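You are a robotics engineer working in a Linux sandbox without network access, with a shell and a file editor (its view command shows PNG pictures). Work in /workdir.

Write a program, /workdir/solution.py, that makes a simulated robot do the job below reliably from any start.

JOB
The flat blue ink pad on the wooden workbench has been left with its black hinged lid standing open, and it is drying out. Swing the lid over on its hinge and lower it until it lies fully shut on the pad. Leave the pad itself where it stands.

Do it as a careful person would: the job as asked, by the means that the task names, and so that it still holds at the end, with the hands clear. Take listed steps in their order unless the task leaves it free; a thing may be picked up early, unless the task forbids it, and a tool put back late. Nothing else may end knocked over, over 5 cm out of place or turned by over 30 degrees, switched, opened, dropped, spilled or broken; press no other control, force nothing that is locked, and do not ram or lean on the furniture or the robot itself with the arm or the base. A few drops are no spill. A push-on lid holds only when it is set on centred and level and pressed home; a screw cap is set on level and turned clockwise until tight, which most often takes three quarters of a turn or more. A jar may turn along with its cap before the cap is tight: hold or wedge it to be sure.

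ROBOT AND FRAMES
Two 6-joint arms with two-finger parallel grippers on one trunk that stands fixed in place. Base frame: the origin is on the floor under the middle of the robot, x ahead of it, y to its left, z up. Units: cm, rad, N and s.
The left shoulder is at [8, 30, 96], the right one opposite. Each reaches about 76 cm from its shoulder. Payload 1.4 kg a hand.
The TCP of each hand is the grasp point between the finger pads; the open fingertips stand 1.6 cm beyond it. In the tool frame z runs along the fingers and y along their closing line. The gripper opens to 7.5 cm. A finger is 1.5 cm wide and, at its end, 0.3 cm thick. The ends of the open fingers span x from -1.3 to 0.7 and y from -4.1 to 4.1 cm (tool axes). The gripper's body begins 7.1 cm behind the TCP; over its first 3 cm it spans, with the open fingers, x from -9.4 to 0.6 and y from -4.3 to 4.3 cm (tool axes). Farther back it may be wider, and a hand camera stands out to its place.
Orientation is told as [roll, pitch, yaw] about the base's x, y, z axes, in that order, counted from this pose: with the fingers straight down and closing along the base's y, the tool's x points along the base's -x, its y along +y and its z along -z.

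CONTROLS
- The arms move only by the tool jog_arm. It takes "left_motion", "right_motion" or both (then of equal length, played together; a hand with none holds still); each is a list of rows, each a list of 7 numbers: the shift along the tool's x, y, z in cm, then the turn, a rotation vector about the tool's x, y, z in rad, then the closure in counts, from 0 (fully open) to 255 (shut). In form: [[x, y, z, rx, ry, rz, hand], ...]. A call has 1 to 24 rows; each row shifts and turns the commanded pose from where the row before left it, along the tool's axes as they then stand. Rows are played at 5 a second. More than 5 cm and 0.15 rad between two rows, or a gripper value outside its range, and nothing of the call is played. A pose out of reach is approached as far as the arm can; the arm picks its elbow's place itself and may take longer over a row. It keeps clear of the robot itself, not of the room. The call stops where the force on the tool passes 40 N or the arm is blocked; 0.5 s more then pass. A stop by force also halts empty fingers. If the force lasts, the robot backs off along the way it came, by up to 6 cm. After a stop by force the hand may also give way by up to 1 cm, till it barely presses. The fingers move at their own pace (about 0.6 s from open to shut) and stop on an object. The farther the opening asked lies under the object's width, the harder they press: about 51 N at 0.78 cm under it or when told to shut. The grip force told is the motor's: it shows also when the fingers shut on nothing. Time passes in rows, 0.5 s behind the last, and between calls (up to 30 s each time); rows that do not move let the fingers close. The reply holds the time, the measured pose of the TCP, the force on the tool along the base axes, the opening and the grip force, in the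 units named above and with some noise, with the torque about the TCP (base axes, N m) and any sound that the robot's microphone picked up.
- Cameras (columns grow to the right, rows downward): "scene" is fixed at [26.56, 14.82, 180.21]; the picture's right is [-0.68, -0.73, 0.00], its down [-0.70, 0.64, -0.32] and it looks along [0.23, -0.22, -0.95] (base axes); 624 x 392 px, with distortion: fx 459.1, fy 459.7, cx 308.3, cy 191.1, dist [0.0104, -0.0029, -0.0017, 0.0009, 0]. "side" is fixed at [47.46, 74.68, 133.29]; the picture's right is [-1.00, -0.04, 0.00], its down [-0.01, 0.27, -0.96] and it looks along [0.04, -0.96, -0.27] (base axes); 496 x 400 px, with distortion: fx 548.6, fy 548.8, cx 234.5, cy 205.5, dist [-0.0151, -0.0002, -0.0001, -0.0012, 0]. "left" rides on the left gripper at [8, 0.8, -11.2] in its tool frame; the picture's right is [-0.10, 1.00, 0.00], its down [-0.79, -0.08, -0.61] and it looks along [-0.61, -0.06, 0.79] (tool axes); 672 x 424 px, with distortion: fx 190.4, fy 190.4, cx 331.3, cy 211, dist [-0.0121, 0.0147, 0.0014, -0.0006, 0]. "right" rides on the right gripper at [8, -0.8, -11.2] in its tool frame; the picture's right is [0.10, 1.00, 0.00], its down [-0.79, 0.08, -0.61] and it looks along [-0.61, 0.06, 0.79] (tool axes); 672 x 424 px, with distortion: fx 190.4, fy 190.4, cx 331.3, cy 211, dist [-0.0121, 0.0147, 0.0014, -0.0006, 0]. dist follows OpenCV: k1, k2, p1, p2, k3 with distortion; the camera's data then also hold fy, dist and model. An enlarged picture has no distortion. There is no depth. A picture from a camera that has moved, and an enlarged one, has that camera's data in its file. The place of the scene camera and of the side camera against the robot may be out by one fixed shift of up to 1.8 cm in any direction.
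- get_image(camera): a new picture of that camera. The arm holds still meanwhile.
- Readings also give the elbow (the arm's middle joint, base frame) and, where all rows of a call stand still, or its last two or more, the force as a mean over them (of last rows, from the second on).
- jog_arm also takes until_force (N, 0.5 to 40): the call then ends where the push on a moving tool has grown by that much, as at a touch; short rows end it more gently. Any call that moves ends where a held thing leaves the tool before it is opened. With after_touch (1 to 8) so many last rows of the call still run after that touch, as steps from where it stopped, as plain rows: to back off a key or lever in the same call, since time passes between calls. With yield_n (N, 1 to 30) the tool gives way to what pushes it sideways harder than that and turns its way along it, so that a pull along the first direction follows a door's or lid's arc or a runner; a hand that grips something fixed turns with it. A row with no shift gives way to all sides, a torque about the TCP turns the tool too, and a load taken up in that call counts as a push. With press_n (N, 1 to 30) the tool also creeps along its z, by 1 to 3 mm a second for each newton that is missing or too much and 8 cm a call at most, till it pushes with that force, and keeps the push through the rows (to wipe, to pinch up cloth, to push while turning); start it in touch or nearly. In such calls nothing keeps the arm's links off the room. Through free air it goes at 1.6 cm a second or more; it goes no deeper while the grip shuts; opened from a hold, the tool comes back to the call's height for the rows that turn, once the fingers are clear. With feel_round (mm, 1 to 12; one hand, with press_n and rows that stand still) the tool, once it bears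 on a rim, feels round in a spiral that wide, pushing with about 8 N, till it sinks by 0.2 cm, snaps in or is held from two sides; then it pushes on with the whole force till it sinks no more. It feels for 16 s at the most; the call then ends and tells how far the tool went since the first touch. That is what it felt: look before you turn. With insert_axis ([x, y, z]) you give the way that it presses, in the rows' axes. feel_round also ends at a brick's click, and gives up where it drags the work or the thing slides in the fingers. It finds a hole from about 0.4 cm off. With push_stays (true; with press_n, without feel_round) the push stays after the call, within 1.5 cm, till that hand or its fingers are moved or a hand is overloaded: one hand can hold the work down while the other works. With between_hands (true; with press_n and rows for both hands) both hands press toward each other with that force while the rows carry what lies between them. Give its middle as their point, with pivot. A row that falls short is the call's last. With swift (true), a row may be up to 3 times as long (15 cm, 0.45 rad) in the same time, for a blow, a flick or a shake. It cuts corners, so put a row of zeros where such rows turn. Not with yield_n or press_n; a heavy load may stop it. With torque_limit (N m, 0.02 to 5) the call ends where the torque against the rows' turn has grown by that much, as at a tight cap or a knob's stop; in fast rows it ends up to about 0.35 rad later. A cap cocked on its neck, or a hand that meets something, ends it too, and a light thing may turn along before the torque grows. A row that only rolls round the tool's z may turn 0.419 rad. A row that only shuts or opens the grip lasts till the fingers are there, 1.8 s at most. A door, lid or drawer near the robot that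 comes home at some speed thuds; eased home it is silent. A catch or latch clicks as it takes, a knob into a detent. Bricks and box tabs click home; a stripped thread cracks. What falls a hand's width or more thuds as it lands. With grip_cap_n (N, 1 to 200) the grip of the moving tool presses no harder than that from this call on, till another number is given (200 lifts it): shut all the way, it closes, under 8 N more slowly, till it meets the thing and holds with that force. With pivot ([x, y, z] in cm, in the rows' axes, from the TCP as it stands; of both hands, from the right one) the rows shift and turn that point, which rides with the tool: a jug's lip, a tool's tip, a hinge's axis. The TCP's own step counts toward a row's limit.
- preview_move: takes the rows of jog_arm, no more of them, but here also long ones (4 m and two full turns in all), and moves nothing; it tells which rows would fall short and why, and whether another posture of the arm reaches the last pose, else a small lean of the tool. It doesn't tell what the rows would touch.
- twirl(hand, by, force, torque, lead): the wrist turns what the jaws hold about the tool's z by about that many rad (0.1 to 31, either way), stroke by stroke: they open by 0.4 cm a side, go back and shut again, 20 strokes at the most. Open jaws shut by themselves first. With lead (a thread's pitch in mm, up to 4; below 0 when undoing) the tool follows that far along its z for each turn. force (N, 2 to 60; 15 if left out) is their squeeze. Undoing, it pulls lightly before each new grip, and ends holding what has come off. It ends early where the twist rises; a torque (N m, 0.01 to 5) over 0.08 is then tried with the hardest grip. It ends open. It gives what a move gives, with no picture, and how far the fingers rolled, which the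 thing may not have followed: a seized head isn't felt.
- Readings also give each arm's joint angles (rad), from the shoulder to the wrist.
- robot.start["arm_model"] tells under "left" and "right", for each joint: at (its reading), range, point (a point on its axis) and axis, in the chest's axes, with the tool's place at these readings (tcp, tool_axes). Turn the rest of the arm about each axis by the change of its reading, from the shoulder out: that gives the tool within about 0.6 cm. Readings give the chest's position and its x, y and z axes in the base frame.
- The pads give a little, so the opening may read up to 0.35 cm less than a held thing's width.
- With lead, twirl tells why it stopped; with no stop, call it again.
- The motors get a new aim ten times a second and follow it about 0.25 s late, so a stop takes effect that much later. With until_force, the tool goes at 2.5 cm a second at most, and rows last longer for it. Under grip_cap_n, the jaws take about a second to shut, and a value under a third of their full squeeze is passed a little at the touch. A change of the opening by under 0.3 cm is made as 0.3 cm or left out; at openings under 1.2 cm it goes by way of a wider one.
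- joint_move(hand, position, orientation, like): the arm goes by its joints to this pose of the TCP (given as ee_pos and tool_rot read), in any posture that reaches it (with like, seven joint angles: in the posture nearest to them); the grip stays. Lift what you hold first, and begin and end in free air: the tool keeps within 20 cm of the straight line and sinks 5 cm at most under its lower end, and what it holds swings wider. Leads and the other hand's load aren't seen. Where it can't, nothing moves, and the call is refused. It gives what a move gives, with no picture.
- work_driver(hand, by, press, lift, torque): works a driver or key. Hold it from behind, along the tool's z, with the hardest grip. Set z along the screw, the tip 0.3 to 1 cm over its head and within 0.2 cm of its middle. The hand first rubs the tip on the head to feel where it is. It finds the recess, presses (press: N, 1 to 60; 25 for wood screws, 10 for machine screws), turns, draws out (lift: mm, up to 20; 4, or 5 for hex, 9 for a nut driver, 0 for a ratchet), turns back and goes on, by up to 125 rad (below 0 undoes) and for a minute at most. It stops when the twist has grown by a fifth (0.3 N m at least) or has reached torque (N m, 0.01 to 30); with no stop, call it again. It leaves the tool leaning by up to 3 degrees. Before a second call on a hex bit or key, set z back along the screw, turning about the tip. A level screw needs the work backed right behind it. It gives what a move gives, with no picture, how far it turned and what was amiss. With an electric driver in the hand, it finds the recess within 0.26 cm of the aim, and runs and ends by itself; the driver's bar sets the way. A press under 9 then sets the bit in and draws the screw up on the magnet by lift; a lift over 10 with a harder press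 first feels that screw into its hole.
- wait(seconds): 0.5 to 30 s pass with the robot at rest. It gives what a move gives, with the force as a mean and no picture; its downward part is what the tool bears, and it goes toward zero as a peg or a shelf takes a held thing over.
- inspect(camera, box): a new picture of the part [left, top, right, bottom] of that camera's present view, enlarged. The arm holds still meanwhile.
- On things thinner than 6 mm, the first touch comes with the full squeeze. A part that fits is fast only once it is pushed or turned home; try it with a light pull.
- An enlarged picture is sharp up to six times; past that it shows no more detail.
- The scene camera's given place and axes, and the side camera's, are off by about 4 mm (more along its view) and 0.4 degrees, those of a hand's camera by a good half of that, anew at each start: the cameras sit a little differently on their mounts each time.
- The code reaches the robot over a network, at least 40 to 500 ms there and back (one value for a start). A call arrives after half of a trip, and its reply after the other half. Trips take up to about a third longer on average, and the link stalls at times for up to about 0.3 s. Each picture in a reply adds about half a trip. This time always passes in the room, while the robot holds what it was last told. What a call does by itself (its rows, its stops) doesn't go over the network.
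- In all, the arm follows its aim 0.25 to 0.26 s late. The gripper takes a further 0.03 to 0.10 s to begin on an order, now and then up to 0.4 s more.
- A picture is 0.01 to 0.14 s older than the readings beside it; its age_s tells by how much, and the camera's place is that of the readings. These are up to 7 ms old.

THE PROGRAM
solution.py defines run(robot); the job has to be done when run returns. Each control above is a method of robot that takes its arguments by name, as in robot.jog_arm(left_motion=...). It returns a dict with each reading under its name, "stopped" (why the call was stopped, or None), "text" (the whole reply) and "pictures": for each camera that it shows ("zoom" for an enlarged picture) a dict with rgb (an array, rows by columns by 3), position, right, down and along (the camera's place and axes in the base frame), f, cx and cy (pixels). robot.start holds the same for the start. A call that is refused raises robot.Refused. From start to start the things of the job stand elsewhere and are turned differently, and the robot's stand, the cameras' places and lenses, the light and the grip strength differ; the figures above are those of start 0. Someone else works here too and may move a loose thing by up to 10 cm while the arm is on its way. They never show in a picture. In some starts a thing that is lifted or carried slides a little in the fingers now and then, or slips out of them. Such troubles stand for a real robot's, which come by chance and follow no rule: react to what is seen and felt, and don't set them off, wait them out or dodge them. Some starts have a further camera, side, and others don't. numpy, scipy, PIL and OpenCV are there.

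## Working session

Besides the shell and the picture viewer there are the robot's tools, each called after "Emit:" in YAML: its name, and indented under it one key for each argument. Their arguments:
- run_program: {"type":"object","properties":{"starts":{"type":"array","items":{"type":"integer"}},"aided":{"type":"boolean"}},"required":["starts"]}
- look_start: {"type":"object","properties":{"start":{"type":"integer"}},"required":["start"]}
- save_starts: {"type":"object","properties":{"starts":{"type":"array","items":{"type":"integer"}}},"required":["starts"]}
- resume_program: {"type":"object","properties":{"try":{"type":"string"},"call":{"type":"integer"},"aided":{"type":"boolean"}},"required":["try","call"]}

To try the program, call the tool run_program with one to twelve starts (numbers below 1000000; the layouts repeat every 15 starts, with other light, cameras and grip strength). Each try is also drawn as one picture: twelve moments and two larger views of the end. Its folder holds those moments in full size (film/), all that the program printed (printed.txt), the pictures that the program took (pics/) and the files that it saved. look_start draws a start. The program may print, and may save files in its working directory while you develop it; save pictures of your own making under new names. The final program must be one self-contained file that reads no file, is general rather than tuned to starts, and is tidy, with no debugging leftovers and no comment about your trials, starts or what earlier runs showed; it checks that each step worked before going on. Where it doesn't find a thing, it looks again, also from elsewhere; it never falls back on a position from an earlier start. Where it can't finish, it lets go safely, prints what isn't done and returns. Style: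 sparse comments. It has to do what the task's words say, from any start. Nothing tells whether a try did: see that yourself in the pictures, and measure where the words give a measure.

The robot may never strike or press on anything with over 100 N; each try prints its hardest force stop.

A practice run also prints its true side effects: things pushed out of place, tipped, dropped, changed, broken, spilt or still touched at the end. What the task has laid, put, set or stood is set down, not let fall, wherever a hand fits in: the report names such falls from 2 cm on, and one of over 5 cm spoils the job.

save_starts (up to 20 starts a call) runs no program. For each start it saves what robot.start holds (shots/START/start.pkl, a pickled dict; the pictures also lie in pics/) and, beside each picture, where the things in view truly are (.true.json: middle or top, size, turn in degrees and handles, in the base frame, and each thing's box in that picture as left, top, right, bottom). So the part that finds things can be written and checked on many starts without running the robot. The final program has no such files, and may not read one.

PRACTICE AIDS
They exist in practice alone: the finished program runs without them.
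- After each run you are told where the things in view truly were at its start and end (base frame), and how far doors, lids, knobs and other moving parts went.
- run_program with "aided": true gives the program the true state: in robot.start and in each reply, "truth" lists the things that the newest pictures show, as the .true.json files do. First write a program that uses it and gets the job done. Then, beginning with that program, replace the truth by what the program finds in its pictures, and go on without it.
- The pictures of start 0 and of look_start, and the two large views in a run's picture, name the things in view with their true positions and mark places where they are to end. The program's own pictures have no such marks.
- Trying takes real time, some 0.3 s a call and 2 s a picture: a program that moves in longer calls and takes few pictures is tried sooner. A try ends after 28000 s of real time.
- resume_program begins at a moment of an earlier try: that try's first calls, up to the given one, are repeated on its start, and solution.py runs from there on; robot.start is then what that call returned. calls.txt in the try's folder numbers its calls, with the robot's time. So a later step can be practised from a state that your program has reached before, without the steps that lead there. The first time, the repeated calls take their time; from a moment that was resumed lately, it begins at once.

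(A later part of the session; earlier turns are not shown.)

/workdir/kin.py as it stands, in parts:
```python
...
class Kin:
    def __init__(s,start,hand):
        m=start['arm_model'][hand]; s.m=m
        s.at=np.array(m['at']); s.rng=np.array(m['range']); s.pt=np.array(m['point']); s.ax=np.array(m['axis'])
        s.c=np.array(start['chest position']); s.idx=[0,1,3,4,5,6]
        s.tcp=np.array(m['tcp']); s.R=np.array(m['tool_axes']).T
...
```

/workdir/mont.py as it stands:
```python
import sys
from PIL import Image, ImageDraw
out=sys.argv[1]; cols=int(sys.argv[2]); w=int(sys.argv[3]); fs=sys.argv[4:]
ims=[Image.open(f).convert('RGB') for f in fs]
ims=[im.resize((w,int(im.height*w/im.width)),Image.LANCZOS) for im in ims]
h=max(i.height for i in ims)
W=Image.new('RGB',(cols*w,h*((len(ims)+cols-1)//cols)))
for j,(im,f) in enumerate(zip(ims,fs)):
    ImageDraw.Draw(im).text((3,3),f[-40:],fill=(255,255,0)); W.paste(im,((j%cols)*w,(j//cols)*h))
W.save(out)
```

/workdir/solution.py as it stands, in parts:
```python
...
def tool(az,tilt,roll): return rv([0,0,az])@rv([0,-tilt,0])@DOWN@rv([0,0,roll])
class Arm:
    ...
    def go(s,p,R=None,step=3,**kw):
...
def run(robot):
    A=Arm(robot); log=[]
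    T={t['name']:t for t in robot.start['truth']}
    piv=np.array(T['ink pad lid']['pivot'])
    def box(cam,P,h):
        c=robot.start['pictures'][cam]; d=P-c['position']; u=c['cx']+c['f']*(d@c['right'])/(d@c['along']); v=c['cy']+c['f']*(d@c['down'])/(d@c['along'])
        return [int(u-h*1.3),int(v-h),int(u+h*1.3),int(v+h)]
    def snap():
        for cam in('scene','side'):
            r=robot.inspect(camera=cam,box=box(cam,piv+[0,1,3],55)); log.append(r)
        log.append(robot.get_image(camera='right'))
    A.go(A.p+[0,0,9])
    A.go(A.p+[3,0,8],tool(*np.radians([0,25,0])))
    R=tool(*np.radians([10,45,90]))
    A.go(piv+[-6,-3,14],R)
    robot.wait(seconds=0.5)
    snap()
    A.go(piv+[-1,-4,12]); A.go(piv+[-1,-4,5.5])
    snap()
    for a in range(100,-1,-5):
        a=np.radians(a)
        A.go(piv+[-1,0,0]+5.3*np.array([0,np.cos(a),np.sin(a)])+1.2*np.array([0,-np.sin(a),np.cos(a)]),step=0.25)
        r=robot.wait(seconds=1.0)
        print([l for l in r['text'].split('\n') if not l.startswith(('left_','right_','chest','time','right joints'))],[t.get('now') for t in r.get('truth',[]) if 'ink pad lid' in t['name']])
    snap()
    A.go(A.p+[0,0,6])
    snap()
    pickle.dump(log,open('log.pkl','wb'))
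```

Emit:
run_program:
  starts: [0]
  aided: true

```text
start 0: the program ran to its end; ended at 66 s after 61 calls; force stops 0; side effects: none; picture: runs/003_start0/film.png
truly, at the start (base frame, cm): ink pad lid middle [63.0, -10.7, 94.4], turned to 92.2 degrees (shut 0.0, open 180.0); stock card middle [54.8, 21.0, 90.0], turned -90.0 degrees; boxed bulb middle [57.8, 37.0, 95.7], turned -77.0 degrees; boxed bulb middle [54.8, 48.0, 95.7], turned -90.0 degrees; stock card middle [53.8, 5.0, 90.0], turned -85.0 degrees; right dispatch bench drawer middle [64.5, -15.9, 77.8], slid to 0.0 (shut 0.0, open 41.5); ink pad middle [63.0, -6.4, 90.7], turned -180.0 degrees; boxed bulb middle [56.8, 60.0, 95.7], turned -78.0 degrees; rubber stamp middle [73.8, 20.2, 93.9], turned -90.0 degrees; desk fan speed dial middle [67.3, -52.0, 94.7], turned to 0.0 degrees (shut 0.0, open 120.0); sponge middle [76.8, -23.0, 91.6]; front open carton flap middle [75.3, 40.0, 107.8], turned to 135.0 degrees (shut 0.0, open 150.0); desk fan middle [74.3, -52.0, 109.9], turned -90.0 degrees
truly, at the end (base frame, cm): ink pad lid middle [63.0, -6.4, 91.4], turned to -0.0 degrees (shut 0.0, open 180.0); ink pad middle [63.0, -6.4, 90.7], turned 180.0 degrees; stock card middle [53.8, 5.0, 90.0], turned -85.0 degrees; stock card middle [54.8, 21.0, 90.0], turned -90.0 degrees; boxed bulb middle [57.8, 37.0, 95.7], turned -77.0 degrees; right dispatch bench drawer middle [64.5, -15.9, 77.8], slid to 0.0 (shut 0.0, open 41.5); boxed bulb middle [54.8, 48.0, 95.7], turned -90.0 degrees; sponge middle [76.8, -23.0, 91.6]; rubber stamp middle [73.8, 20.2, 93.9], turned -90.0 degrees; boxed bulb middle [56.8, 60.0, 95.7], turned -78.0 degrees; tumbler middle [93.8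, -17.0, 94.6], turned 180.0 degrees; water bottle middle [100.8, -5.0, 100.6], turned -110.0 degrees; right open carton flap middle [87.8, 25.1, 108.2], turned to 118.0 degrees (shut 0.0, open 150.0); front open carton flap middle [75.3, 40.0, 107.8], turned to 135.0 degrees (shut 0.0, open 150.0); lid middle [100.8, -5.0, 111.0], turned -110.0 degrees; pen pot middle [100.8, 10.0, 94.9], turned 180.0 degrees
truly, parts that move: ink pad lid turns from 0 (shut) to 180 (open) degrees: 92.2 at the start, -0 to 92.2 on the way, -0 at the end; right dispatch bench drawer slides from 0 (shut) to 415 (open) mm: 0 at the start, 0 to 0 on the way, 0 at the end; desk fan speed dial turns from 0 (shut) to 120 (open) degrees: 0 at the start, 0 to 0 on the way, 0 at the end; front open carton flap turns from 0 (shut) to 150 (open) degrees: 135 at the start, 135 to 135 on the way, 135 at the end; desk fan vanes turns from 0 (shut) to 180 (open) degrees: 0 at the start, 0 to 0 on the way, 0 at the end; right open carton flap turns from 0 (shut) to 150 (open) degrees: 118 at the start, 118 to 118 on the way, 118 at the end
02 -0.33  0.34] [ 0.19 -0.06  0.19] F [-5.6, -2.4, -0.2] None []
      ink pad lid [63.0, -8.7, 94.3] 60.3 None
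      ink pad [63.0, -6.4, 90.7] None 180.0
[] [60.3]
go [62.   -7.51 95.63] err [-0.09 -0.25  0.35] [0.11 0.04 0.13] F [-4.9, -3.0, -0.7] None []
      ink pad lid [63.0, -8.4, 94.1] 55.5 None
      ink pad [63.0, -6.4, 90.7] None 180.0
[] [55.4]
go [62.  -7.1 95.4] err [-0.19 -0.25  0.31] [0.08 0.21 0.19] F [-0.6, -1.0, -0.4] None []
      ink pad lid [63.0, -8.2, 94.0] 51.2 None
      ink pad [63.0, -6.4, 90.7] None 180.0
[] [51.2]
go [62.   -6.71 95.13] err [-0.19 -0.29  0.19] [0.04 0.44 0.19] F [-4.7, -3.7, -0.8] None []
      ink pad lid [63.0, -7.1, 93.1] 29.4 None
      ink pad [63.0, -6.4, 90.7] None 180.0
['heard: thud'] [-0.0]
go [62.   -6.35 94.82] err [-0.19 -0.33  0.15] [-0.1   0.59  0.19] F [-5.4, -3.1, -0.4] None []
      ink pad lid [63.0, -6.4, 91.4] -0.0 None
      ink pad [63.0, -6.4, 90.7] None 180.0
[] [-0.0]
go [62.   -6.01 94.49] err [-0.13 -0.28  0.38] [0.04 0.44 0.19] F [-7.2, -3.0, 0.8] None []
      ink pad lid [63.0, -6.4, 91.4] -0.0 None
      ink pad [63.0, -6.4, 90.7] None 180.0
[] [-0.0]
go [62.   -5.7  94.13] err [-0.07 -0.17  0.42] [0.08 0.21 0.19] F [-9.2, -4.8, -0.2] None []
      ink pad lid [63.0, -6.4, 91.4] -0.0 None
      ink pad [63.0, -6.4, 90.7] None 180.0
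[] [-0.0]
go [62.   -5.43 93.74] err [ 0.02 -0.18  0.71] [ 0.19 -0.06  0.19] F [-3.5, -2.1, 0.2] None []
      ink pad lid [63.0, -6.4, 91.4] -0.0 None
      ink pad [63.0, -6.4, 90.7] None 180.0
[] [-0.0]
go [62.   -5.19 93.33] err [ 0.11 -0.28  0.91] [ 0.28 -0.28  0.19] F [0.6, -1.1, 2.2] None []
      ink pad lid [63.0, -6.4, 91.4] -0.0 None
      ink pad [63.0, -6.4, 90.7] None 180.0
[] [-0.0]
go [62.   -4.99 92.9 ] err [ 0.08 -0.14  0.89] [ 0.29 -0.33  0.19] F [0.6, -0.4, 1.6] None []
      ink pad lid [63.0, -6.4, 91.4] -0.0 None
      ink pad [63.0, -6.4, 90.7] None 180.0
[] [-0.0]
go [62.   -4.82 92.46] err [ 0.05 -0.17  1.  ] [ 0.29 -0.33  0.19] F [0.8, -1.1, 1.7] None []
      ink pad lid [63.0, -6.4, 91.4] -0.0 None
      ink pad [63.0, -6.4, 90.7] None 180.0
[] [-0.0]
go [62.  -4.7 92. ] err [ 0.07 -0.14  0.92] [ 0.29 -0.33  0.19] F [-0.3, -1.1, 2.7] None []
      ink pad lid [63.0, -6.4, 91.4] -0.0 None
      ink pad [63.0, -6.4, 90.7] None 180.0
[] [-0.0]
go [62.  -4.7 98. ] err [-0.04 -0.02 -1.43] [-0.46  1.28  0.3 ] F [-0.8, -1.1, -3.9] None []
      ink pad lid [63.0, -6.4, 91.4] -0.0 None
      ink pad [63.0, -6.4, 90.7] None 180.0
```

```bash
cd /workdir; cat > vis.py <<'E'
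import cv2
import numpy as np
from scipy import ndimage
from scipy.optimize import least_squares
from scipy.spatial.transform import Rotation

# Pad frame: origin in the middle of the hinge, x along it, y toward the pad's front, z up.
HALF, WIDTH, LID_THICK = 5.5, 7.2, 0.65
BASE = np.array([[-HALF, 0, -0.8], [HALF, WIDTH, 0]])
FELT = np.array([[-5.1, 0.4, 0], [5.1, 6.8, 0.5]])
LID = np.array([[-HALF, 0, 0], [HALF, WIDTH, LID_THICK]])
BENCH, BLACK, BLUE, HIDDEN = range(4)
UP = np.array([0.0, 0.0, 1.0])


def turn(vector):
    return Rotation.from_rotvec(vector).as_matrix()


def turn_between(a, b):
    return Rotation.from_matrix(b @ a.T).as_rotvec()


class Pad:
    def __init__(self, origin, axes, angle):
        self.origin, self.axes, self.angle = np.array(origin, float), axes, angle

    def moved(self, d):
        return Pad(self.origin + d[:3], turn(d[3:6]) @ self.axes, self.angle + d[6])

    def world(self, local):
        return self.origin + np.asarray(local, float) @ self.axes.T

    def local(self, point):
        return (point - self.origin) @ self.axes

    def boxes(self):
        lid_axes = self.axes @ turn([self.angle, 0, 0])
        return [(BASE, self.axes, BLACK), (FELT, self.axes, BLUE), (LID, lid_axes, BLACK)]


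class View:
    def __init__(self, picture):
        self.rgb = picture["rgb"].astype(np.float32)
        self.position = np.array(picture["position"], float)
        u, _, vt = np.linalg.svd([picture["right"], picture["down"], picture["along"]])
        self.axes = u @ vt
        self.f = picture["f"]
        self.centre = np.array([picture["cx"], picture["cy"]])
        self.size = np.array(self.rgb.shape[1::-1])
        self.hidden = np.zeros(self.rgb.shape[:2], np.uint8)

    def project(self, points):
        d = (points - self.position) @ self.axes.T
        return self.centre + self.f * d[..., :2] / np.maximum(d[..., 2:], 0.5)

    def rays(self, pixels):
        flat = (pixels - self.centre) / self.f
        return np.concatenate([flat, np.ones_like(flat[..., :1])], -1) @ self.axes

    def sample(self, image, pixels, order=1):
        return ndimage.map_coordinates(image, [pixels[..., 1], pixels[..., 0]], order=order, mode="nearest")

    def labels(self, pad, pixels):
        rays = self.rays(pixels)
        label, nearest = np.full(len(pixels), BENCH), np.full(len(pixels), np.inf)
        for box, axes, kind in pad.boxes():
            t = (box[:, None] - (self.position - pad.origin) @ axes) / (rays @ axes + 1e-12)
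            enter, leave = t.min(0).max(1), t.max(0).min(1)
            hit = (enter < leave) & (enter > 0) & (enter < nearest)
            label[hit], nearest[hit] = kind, enter[hit]
        outside = ((pixels < 2) | (pixels > self.size - 3)).any(1)
        label[outside | (self.sample(self.hidden, pixels, 0) > 0)] = HIDDEN
        return label


def edge_samples(box, spacing=0.3):
    points, directions = [], []
    for k in range(3):
        i, j = (k + 1) % 3, (k + 2) % 3
        n = max(2, int((box[1, k] - box[0, k]) / spacing))
        for a in box[:, i]:
            for b in box[:, j]:
                p = np.zeros((n, 3))
                p[:, i], p[:, j] = a, b
                p[:, k] = box[0, k] + (np.arange(n) + 0.5) / n * (box[1, k] - box[0, k])
                points.append(p)
                directions.append(np.tile(np.eye(3)[k], (n, 1)))
    return np.vstack(points), np.vstack(directions)


def outline_points(pad, along=0.0):
    parts = []
    for box, axes, _ in pad.boxes():
        points, directions = edge_samples(box)
        parts.append(pad.origin + (points + along * directions) @ axes.T)
    return np.vstack(parts)
E
cat > ov.py <<'E'
import pickle,sys,cv2,numpy as np
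from vis import *
def draw(v,pad,scale=2):
    im=cv2.resize(np.clip(v.rgb*1.6,0,255).astype(np.uint8),None,fx=scale,fy=scale,interpolation=cv2.INTER_CUBIC)
    for p in v.project(outline_points(pad)):
        cv2.circle(im,tuple(np.round((p+.5)*scale-.5).astype(int).tolist()),1,(255,60,60),-1)
    return im
if __name__=='__main__':
    L=pickle.load(open('runs/003_start0/log.pkl','rb'))
    for i,r in enumerate(L): print(i,{k:(p['rgb'].shape,p['f'],p.get('age_s')) for k,p in r['pictures'].items()})
    pad=Pad([63,-10,90.8],np.eye(3),np.radians(92.2))
    a=[draw(View(L[i]['pictures']['zoom']),pad) for i in (0,1)]
    cv2.imwrite('m.png',np.vstack([a[0][:,:990],a[1][:,:990]])[...,::-1])
E
python3 ov.py
```

```text
0 {'zoom': ((388, 624, 3), 1626.0, 0.03)}
1 {'zoom': ((394, 496, 3), 1901.2, 0.019)}
2 {'right': ((424, 672, 3), 190.4, 0.031)}
3 {'zoom': ((388, 624, 3), 1626.0, 0.022)}
4 {'zoom': ((394, 496, 3), 1901.2, 0.034)}
5 {'right': ((424, 672, 3), 190.4, 0.022)}
6 {'zoom': ((388, 624, 3), 1626.0, 0.045)}
7 {'zoom': ((394, 496, 3), 1901.2, 0.034)}
8 {'right': ((424, 672, 3), 190.4, 0.045)}
9 {'zoom': ((388, 624, 3), 1626.0, 0.027)}
10 {'zoom': ((394, 496, 3), 1901.2, 0.04)}
11 {'right': ((424, 672, 3), 190.4, 0.018)}
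```

View /workdir/m.png

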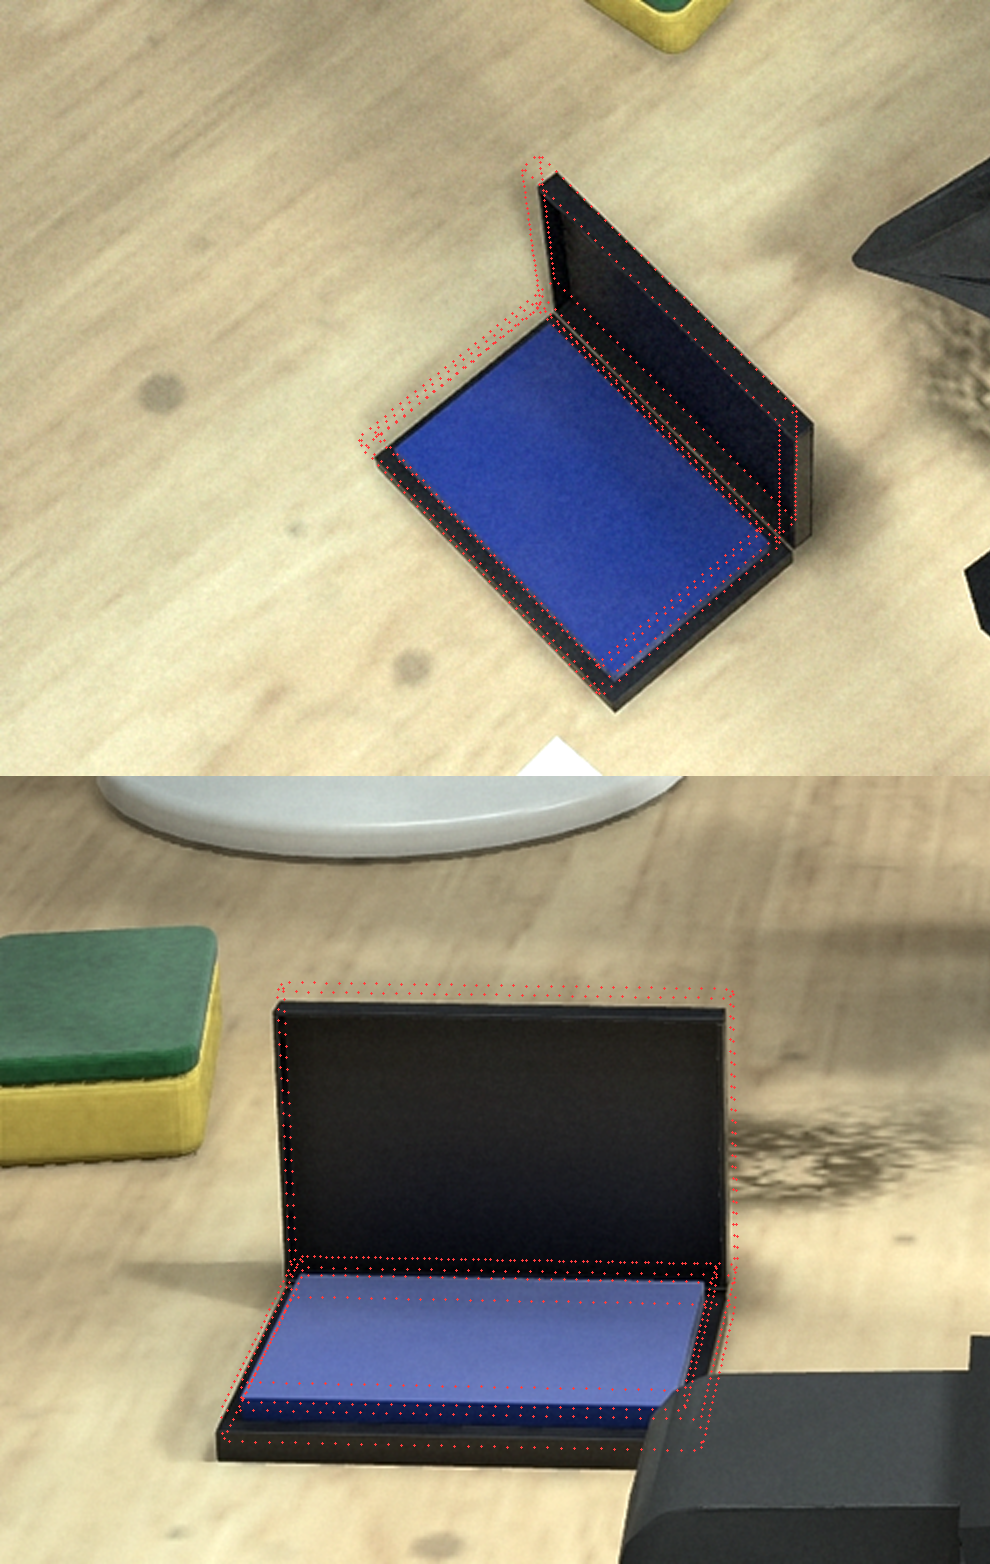

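```bash
cd /workdir; python3 - <<'E'
s=open('solution.py').read()
s=s[:s.index("    snap()\n")] if False else s[:s.index("    A.go(A.p+[0,0,9])")]
s+='''    def hand(tag):
        robot.wait(seconds=0.5)
        log.append(robot.get_image(camera='right'))
        log.append(robot.inspect(camera='right',box=[170,20,490,260]))
        for cam in('scene','side'):
            log.append(robot.inspect(camera=cam,box=box(cam,piv+[-5,2,4],55)))
        print(tag,A.last['right_opening'],A.last['right_joint angles'])
    A.grip=0
    A.go(A.p+[0,0,9])
    A.go(A.p+[2,0,7],tool(*np.radians([0,25,0])))
    near=piv+[-5.5,0,0]
    A.go(near+[-7,0,11],tool(*np.radians([0,55,0])))
    hand('a')
    A.go(near+[-4,-0.3,6.5]); hand('b')
    A.grip=180
    A.go(near+[-4,-0.3,6.4]); hand('c')
    A.go(near+[-4,3.8,4.8],tool(*np.radians([0,55,-45]))); hand('d')
    A.go(near+[-4,5.5,3.2],tool(*np.radians([0,55,-90]))); hand('e')
    A.go(A.p+[0,0,8])
    pickle.dump(log,open('log.pkl','wb'))
'''
open('solution.py','w').write(s)
E
```

```text
(no output)
```

Emit:
run_program:
  starts: [0]
  aided: true

```text
start 0: the program ran to its end; ended at 20 s after 33 calls; force stops 0; side effects: none; picture: runs/004_start0/film.png
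truly, at the start (base frame, cm): ink pad lid middle [63.0, -10.7, 94.4], turned to 92.2 degrees (shut 0.0, open 180.0); stock card middle [54.8, 21.0, 90.0], turned -90.0 degrees; boxed bulb middle [57.8, 37.0, 95.7], turned -77.0 degrees; boxed bulb middle [54.8, 48.0, 95.7], turned -90.0 degrees; stock card middle [53.8, 5.0, 90.0], turned -85.0 degrees; right dispatch bench drawer middle [64.5, -15.9, 77.8], slid to 0.0 (shut 0.0, open 41.5); ink pad middle [63.0, -6.4, 90.7], turned -180.0 degrees; boxed bulb middle [56.8, 60.0, 95.7], turned -78.0 degrees; rubber stamp middle [73.8, 20.2, 93.9], turned -90.0 degrees; desk fan speed dial middle [67.3, -52.0, 94.7], turned to 0.0 degrees (shut 0.0, open 120.0); sponge middle [76.8, -23.0, 91.6]; front open carton flap middle [75.3, 40.0, 107.8], turned to 135.0 degrees (shut 0.0, open 150.0); desk fan middle [74.3, -52.0, 109.9], turned -90.0 degrees
truly, at the end (base frame, cm): ink pad lid middle [63.0, -10.7, 94.4], turned to 92.2 degrees (shut 0.0, open 180.0); stock card middle [53.8, 5.0, 90.0], turned -85.0 degrees; ink pad middle [63.0, -6.4, 90.7], turned -180.0 degrees; stock card middle [54.8, 21.0, 90.0], turned -90.0 degrees; boxed bulb middle [57.8, 37.0, 95.7], turned -77.0 degrees; boxed bulb middle [54.8, 48.0, 95.7], turned -90.0 degrees; right dispatch bench drawer middle [64.5, -15.9, 77.8], slid to 0.0 (shut 0.0, open 41.5); sponge middle [76.8, -23.0, 91.6]; rubber stamp middle [73.8, 20.2, 93.9], turned -90.0 degrees; boxed bulb middle [56.8, 60.0, 95.7], turned -78.0 degrees; front open carton flap middle [75.3, 40.0, 107.8], turned to 135.0 degrees (shut 0.0, open 150.0); tumbler middle [93.8, -17.0, 94.6], turned 180.0 degrees
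truly, parts that move: ink pad lid turns from 0 (shut) to 180 (open) degrees: 92.2 at the start, 92.2 to 92.2 on the way, 92.2 at the end; right dispatch bench drawer slides from 0 (shut) to 415 (open) mm: 0 at the start, 0 to 0 on the way, 0 at the end; desk fan speed dial turns from 0 (shut) to 120 (open) degrees: 0 at the start, 0 to 0 on the way, 0 at the end; front open carton flap turns from 0 (shut) to 150 (open) degrees: 135 at the start, 135 to 135 on the way, 135 at the end; desk fan vanes turns from 0 (shut) to 180 (open) degrees: 0 at the start, 0 to 0 on the way, 0 at the end
go [ 39.82 -29.99  97.82] err [-0.11 -0.01 -0.48] [-0.01  0.86 -0.06] F [3.6, -0.6, -0.6] None []
      ink pad lid [63.0, -10.7, 94.4] 92.2 None
      ink pad [63.0, -6.4, 90.7] None -180.0
go [ 41.82 -29.99 104.82] err [-0.01 -0.03 -0.18] [-0.26  0.08 -0.01] F [4.7, 0.5, 2.3] None []
      ink pad lid [63.0, -10.7, 94.4] 92.2 None
      ink pad [63.0, -6.4, 90.7] None -180.0
go [ 50.5 -10.  101.8] err [-0.07 -0.04  0.35] [ 0.39 -0.12  0.39] F [-1.1, -2.7, 1.2] None []
      ink pad lid [63.0, -10.7, 94.4] 92.2 None
      ink pad [63.0, -6.4, 90.7] None -180.0
a 7.49 [0.536, 0.223, 0.0, 1.66, 0.368, 1.995, 0.328]
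go [ 53.5 -10.3  97.3] err [0.01 0.01 0.47] [ 0.52 -0.41 -0.34] F [-2.4, -0.1, 0.8] None []
      ink pad lid [63.0, -10.7, 94.4] 92.2 None
      ink pad [63.0, -6.4, 90.7] None -180.0
b 7.49 [0.496, 0.34, 0.0, 1.688, 0.206, 1.972, 0.309]
go [ 53.5 -10.3  97.2] err [0.   0.07 0.5 ] [ 0.52 -0.58 -0.05] F [0.2, 0.4, 1.9] None []
      ink pad lid [63.0, -10.7, 94.4] 92.2 None
      ink pad [63.0, -6.4, 90.7] None -180.0
c 2.23 [0.497, 0.342, 0.0, 1.695, 0.195, 1.972, 0.305]
go [53.5 -6.2 95.6] err [-0.04 -0.24  0.19] [ 0.75  0.12 -0.29] F [-5.3, -4.1, -1.0] None []
      ink pad lid [63.0, -10.7, 94.4] 92.2 None
      ink pad [63.0, -6.4, 90.7] None -180.0
d 2.23 [0.641, 0.494, 0.0, 1.576, 0.22, 2.079, -0.367]
go [53.5 -4.5 94. ] err [ 0.02 -0.03  0.59] [ 0.8  -0.18 -0.28] F [-4.4, -3.6, 0.5] None []
      ink pad lid [63.0, -10.7, 94.4] 92.2 None
      ink pad [63.0, -6.4, 90.7] None -180.0
e 2.23 [0.721, 0.567, 0.0, 1.614, 0.133, 2.142, -1.093]
go [ 53.5  -4.5 102. ] err [ 0.1  -0.05 -0.77] [-0.17  0.8  -0.22] F [-3.6, -4.0, -3.0] None []
      ink pad lid [63.0, -10.7, 94.4] 92.2 None
      ink pad [63.0, -6.4, 90.7] None -180.0
```

```bash
cd /workdir/runs/004_start0/pics; ls *.png | tr '\n' ' '; F=$(ls *.png | grep -v ^000 ); set -- $F; python3 /workdir/mont.py /workdir/m.png 4 480 $F
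```

```text
000_left.png 000_right.png 000_scene.png 000_side.png 006_right.png 007_zoom.png 008_zoom.png 009_zoom.png 012_right.png 013_zoom.png 014_zoom.png 015_zoom.png 019_right.png 020_zoom.png 021_zoom.png 022_zoom.png 025_right.png 026_zoom.png 027_zoom.png 028_zoom.png 032_right.png 033_zoom.png 034_zoom.png 035_zoom.png 
```

View /workdir/m.png

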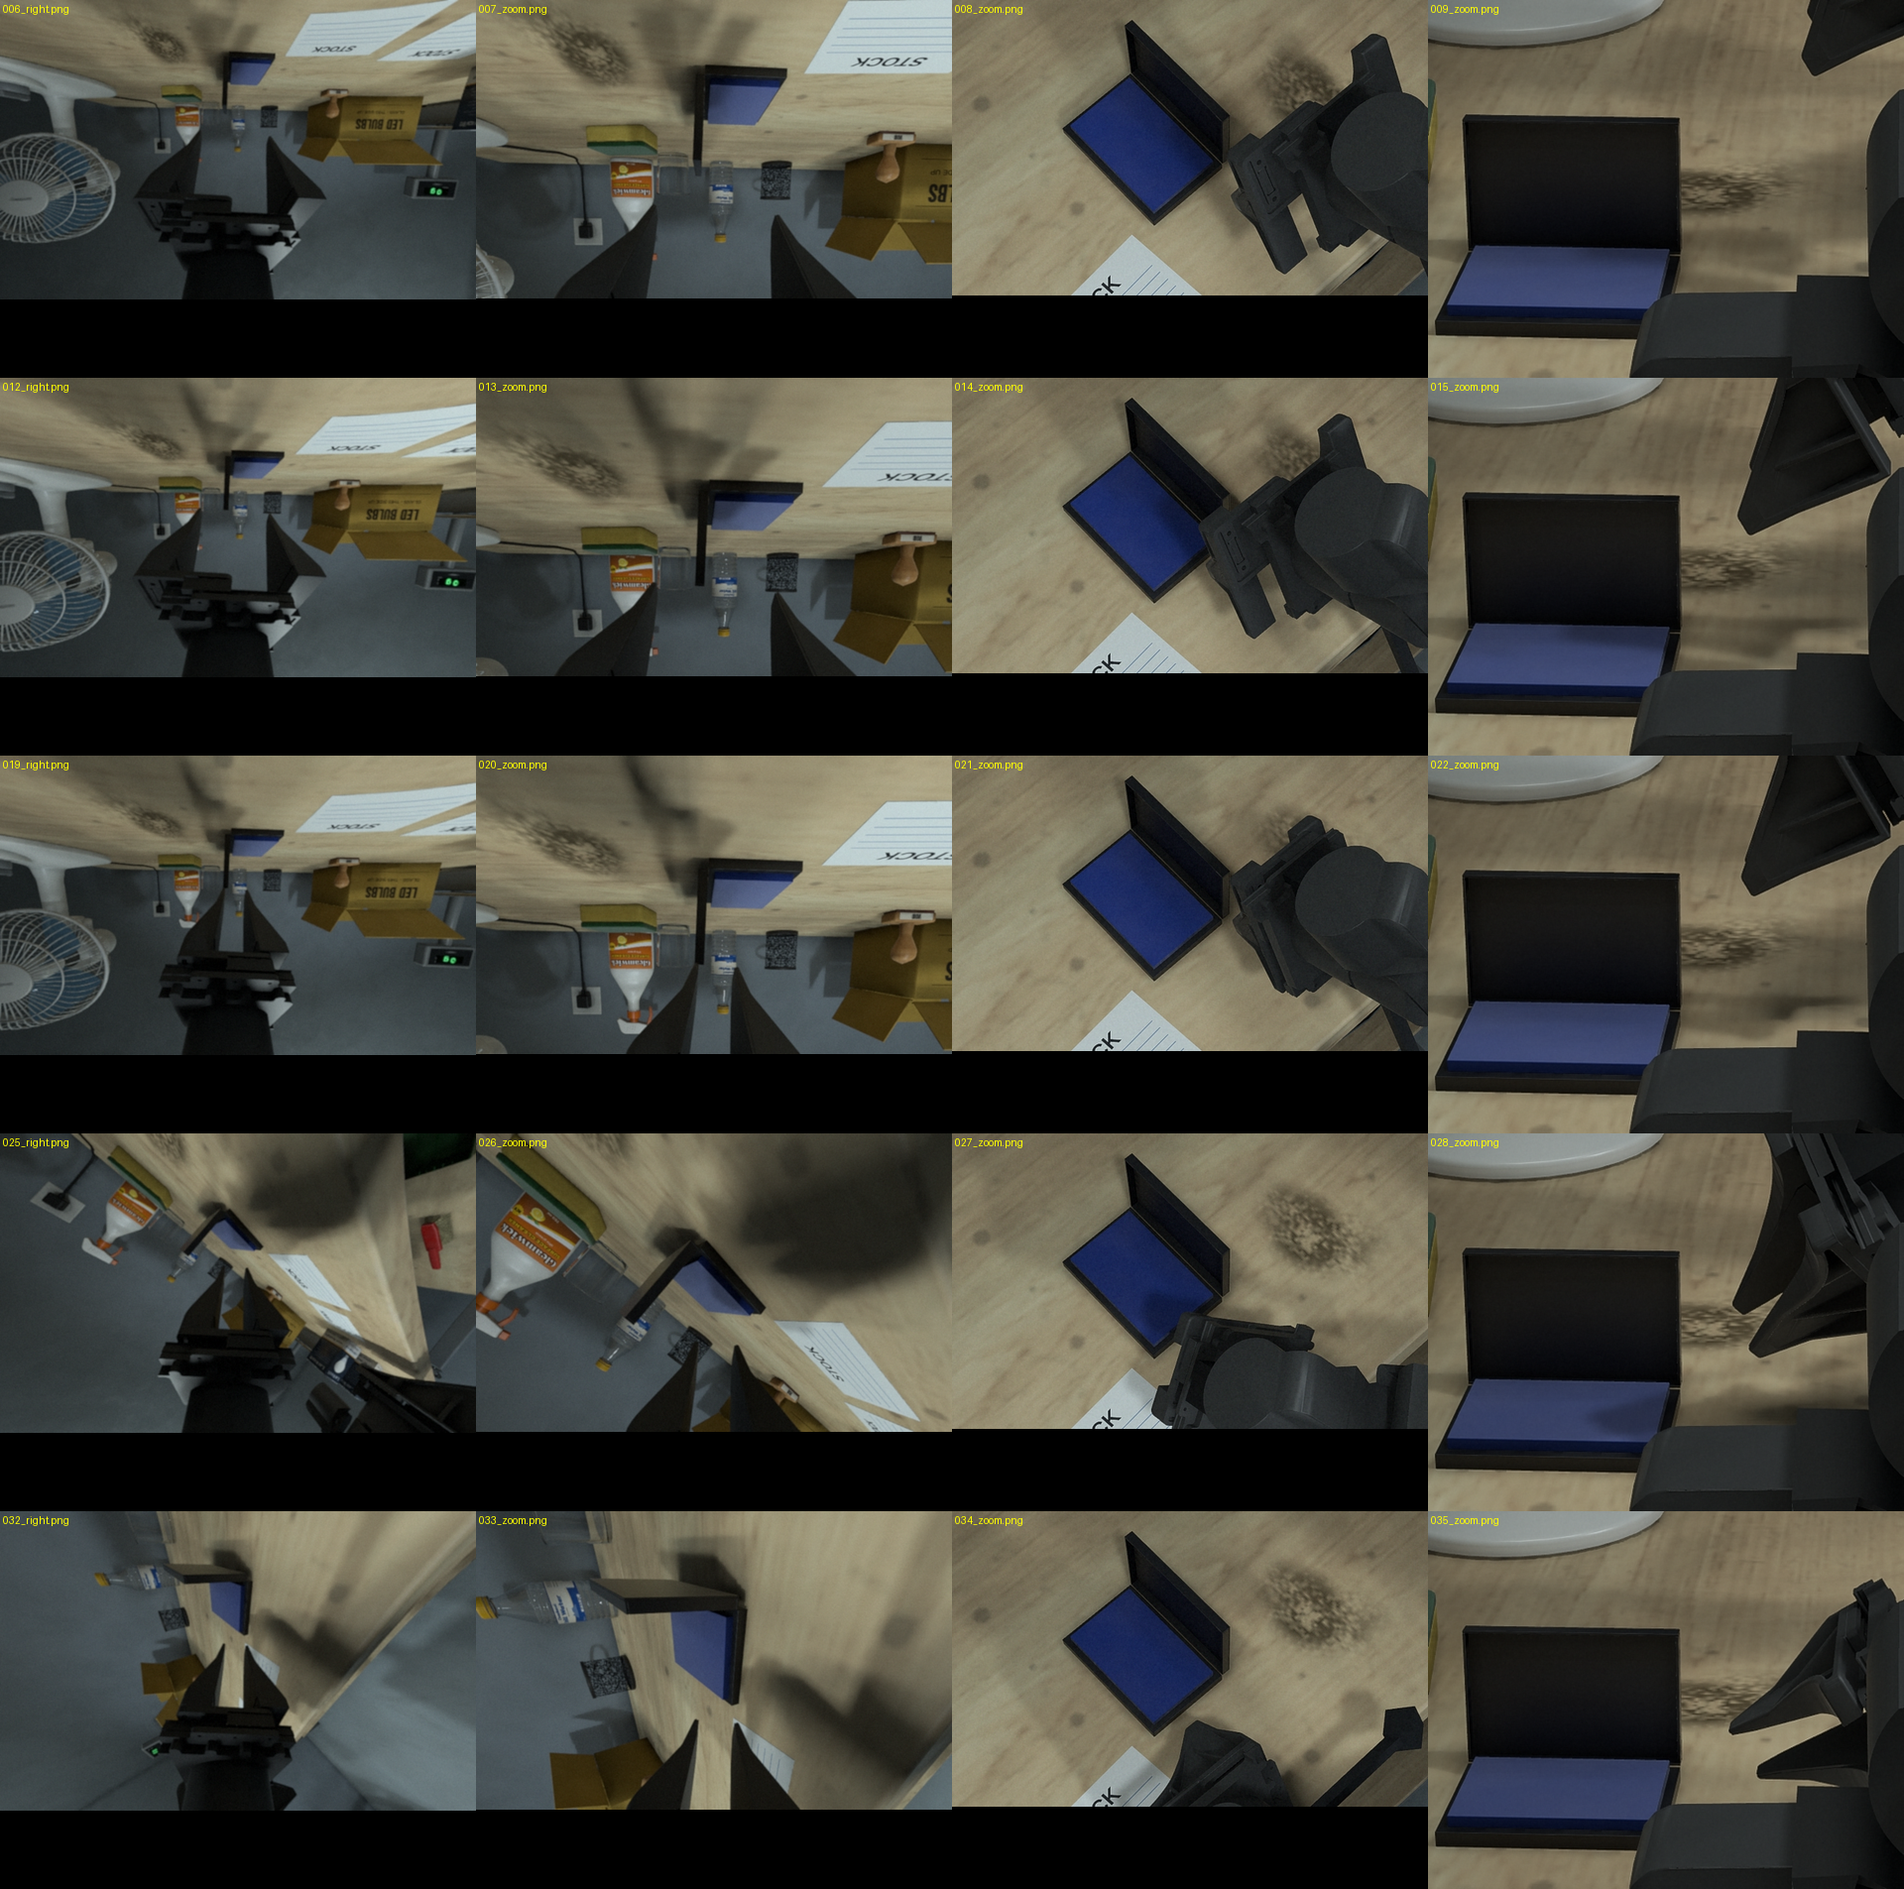

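```bash
cd /workdir; python3 - <<'E'
s=open('vis.py').read()
s=s.replace('''            label[hit], nearest[hit] = kind, enter[hit]
''','''            label[hit], nearest[hit] = kind, enter[hit]
            if kind == BLUE:
                label[hit & (t.min(0).argmax(1) != 2)] = BLUE_SIDE
''').replace("BENCH, BLACK, BLUE, HIDDEN = range(4)","BENCH, BLACK, BLUE, BLUE_SIDE, HIDDEN = range(5)")
s=s.replace('''        self.hidden = np.zeros(self.rgb.shape[:2], np.uint8)
''','''        self.hidden = np.zeros(self.rgb.shape[:2], np.uint8)
        r, g, b = cv2.GaussianBlur(self.rgb, (0, 0), 1.0).transpose(2, 0, 1)
        self.light = np.sqrt((r + g) / 2 + 4)
        self.blueness = b - (r + g) / 2
        self.blue = (b - np.maximum(r, g) > 0.25 * b + 6)
''')
s+='''

def match_edges(view, pad, reach):
    """Finds, across each visible edge of the model, where the picture has such an edge."""
    pixels = view.project(outline_points(pad))
    tangents = view.project(outline_points(pad, 0.05)) - pixels
    normals = tangents[:, ::-1] * [1, -1] / (np.linalg.norm(tangents, axis=1, keepdims=True) + 1e-9)
    a, a_far, b, b_far = (view.labels(pad, pixels + k * normals) for k in (0.05, 2.5, -0.05, -2.5))
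    normals[b != BLACK] *= -1
    other = np.where(b == BLACK, a, b)
    usable = (a == a_far) & (b == b_far) & ((a == BLACK) != (b == BLACK)) & np.isin(other, (BENCH, BLUE))
    index = np.flatnonzero(usable)
    pixels, normals, on_blue = pixels[index], normals[index], other[index, None] == BLUE
    steps = np.arange(-reach - 1, reach + 1.01, 0.5)
    lines = pixels[:, None] + steps[:, None] * normals[:, None]
    profiles = np.where(on_blue, view.sample(view.blueness, lines) / 15, view.sample(view.light, lines))
    slope = (profiles[:, 4:] - profiles[:, :-4]) / 2
    steps = steps[2:-2]
    best = np.clip((slope * np.exp(-0.5 * (steps / reach) ** 2)).argmax(1), 1, len(steps) - 2)
    left, peak, right = (slope[np.arange(len(best)), best + k] for k in (-1, 0, 1))
    offset = steps[best] + 0.25 * np.clip((right - left) / np.maximum(2 * peak - left - right, 1e-6), -2, 2)
    return index, pixels + offset[:, None] * normals, normals, np.clip(peak / 0.4, 0, 1)


def fit(view, pad, spread, reaches):
    """Fits the pad's pose and the lid's angle to the edges; also gives the share that agrees."""
    d, share = np.zeros(7), 0.0
    for reach in reaches:
        index, targets, normals, weights = match_edges(view, pad.moved(d), reach)
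        if len(index) < 20:
            return pad, 0.0

        def misses(x):
            return ((view.project(outline_points(pad.moved(x))[index]) - targets) * normals).sum(1)

        scale = max(0.6, reach / 5)
        d = least_squares(lambda x: np.r_[weights * misses(x), 2 * x / spread], d, loss="cauchy",
                          f_scale=scale, x_scale=spread, max_nfev=12).x
        share = float(np.mean((np.abs(misses(d)) < 1.2) & (weights > 0.4)))
    return pad.moved(d), share
'''
open('vis.py','w').write(s)
E
cat > ov.py <<'E'
import pickle,sys,cv2,numpy as np,time
from vis import *
np.set_printoptions(precision=2,suppress=True)
def draw(v,pad,scale=1.5,extra=()):
    im=cv2.resize(np.clip(v.rgb*1.6,0,255).astype(np.uint8),None,fx=scale,fy=scale,interpolation=cv2.INTER_CUBIC)
    def dot(p,c,r=1): cv2.circle(im,tuple(np.round((p+.5)*scale-.5).astype(int).tolist()),r,c,-1)
    idx,t,n,w=match_edges(v,pad,3)
    for p in v.project(outline_points(pad)): 
        q=np.round((p+.5)*scale-.5).astype(int)
        if 0<=q[0]<im.shape[1] and 0<=q[1]<im.shape[0]: im[q[1],q[0]]=(255,255,0)
    for p in v.project(outline_points(pad)[idx]): dot(p,(255,40,40))
    for p in extra: dot(v.project(p),(0,255,0),2)
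    return im
def desc(p): return f"{p.origin} rot {np.degrees(Rotation.from_matrix(p.axes).as_rotvec())} ang {np.degrees(p.angle):.1f}"
def tile(ims,cols,out='m.png'):
    h=max(i.shape[0] for i in ims); w=max(i.shape[1] for i in ims)
    W=np.zeros((h*((len(ims)+cols-1)//cols),w*cols,3),np.uint8)
    for j,i in enumerate(ims): W[j//cols*h:j//cols*h+i.shape[0],j%cols*w:j%cols*w+i.shape[1]]=i
    cv2.imwrite(out,W[...,::-1])
def toolframe(v):
    B=np.array([[0.10,1.0,0],[-0.79,0.08,-0.61],[-0.61,0.06,0.79]]);u,_,vt=np.linalg.svd(B);B=u@vt
    R=v.axes.T@B; return v.position-R@[8,-0.8,-11.2],R
if __name__=='__main__':
    L=pickle.load(open('runs/004_start0/log.pkl','rb'))
    pad=Pad([63,-10,90.8],np.eye(3),np.radians(92.2)); ims=[]
    sp=np.array([3,3,3,.1,.1,.1,.3])
    for i in (2,3,1,5,9,13,17):
        v=View(L[i]['pictures']['zoom']); t=time.time()
        p,sh=fit(v,pad,sp,(40,30,20,14,10,6,4,3,3)); print(i,desc(p),sh,time.time()-t,v.f)
        if i not in(2,3):
            c,R=toolframe(v); g=(7.49 if i<8 else 2.23)/2
            ex=[c+R@[x,s*g,1.6] for s in(-1,1) for x in(-1.3,0,.7)]
        else: ex=[]
        if i!=3: ims.append(draw(v,p,1.3,ex))
    tile(ims,2)
E
python3 ov.py
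```

```text
2 [ 62.7  -10.19  89.63] rot [0.35 0.08 0.22] ang 93.4 0.9295154185022027 0.39459967613220215 1624.8
3 [ 63.36 -10.94  89.86] rot [-0.88  0.11 -0.11] ang 94.1 0.8905660377358491 0.2634415626525879 1901.2
1 [ 62.37 -11.44  86.22] rot [-4.18 32.64 -2.32] ang 95.9 0.7727272727272727 0.464860200881958 334.6
5 [ 57.13 -10.65  84.48] rot [ 5.23 55.88  3.91] ang 87.4 0.17751479289940827 0.36313819885253906 334.6
9 [ 55.37 -11.41  94.46] rot [ -8.3  -16.4   -8.18] ang 103.5 0.16783216783216784 0.4459116458892822 334.6
13 [ 64.04 -10.31  89.33] rot [-2.05  3.42  4.44] ang 90.1 0.9390243902439024 0.2619364261627197 334.6
17 [65.01 -9.63 89.8 ] rot [  3.78 -11.85   7.92] ang 84.8 0.485 0.4095907211303711 334.6
```

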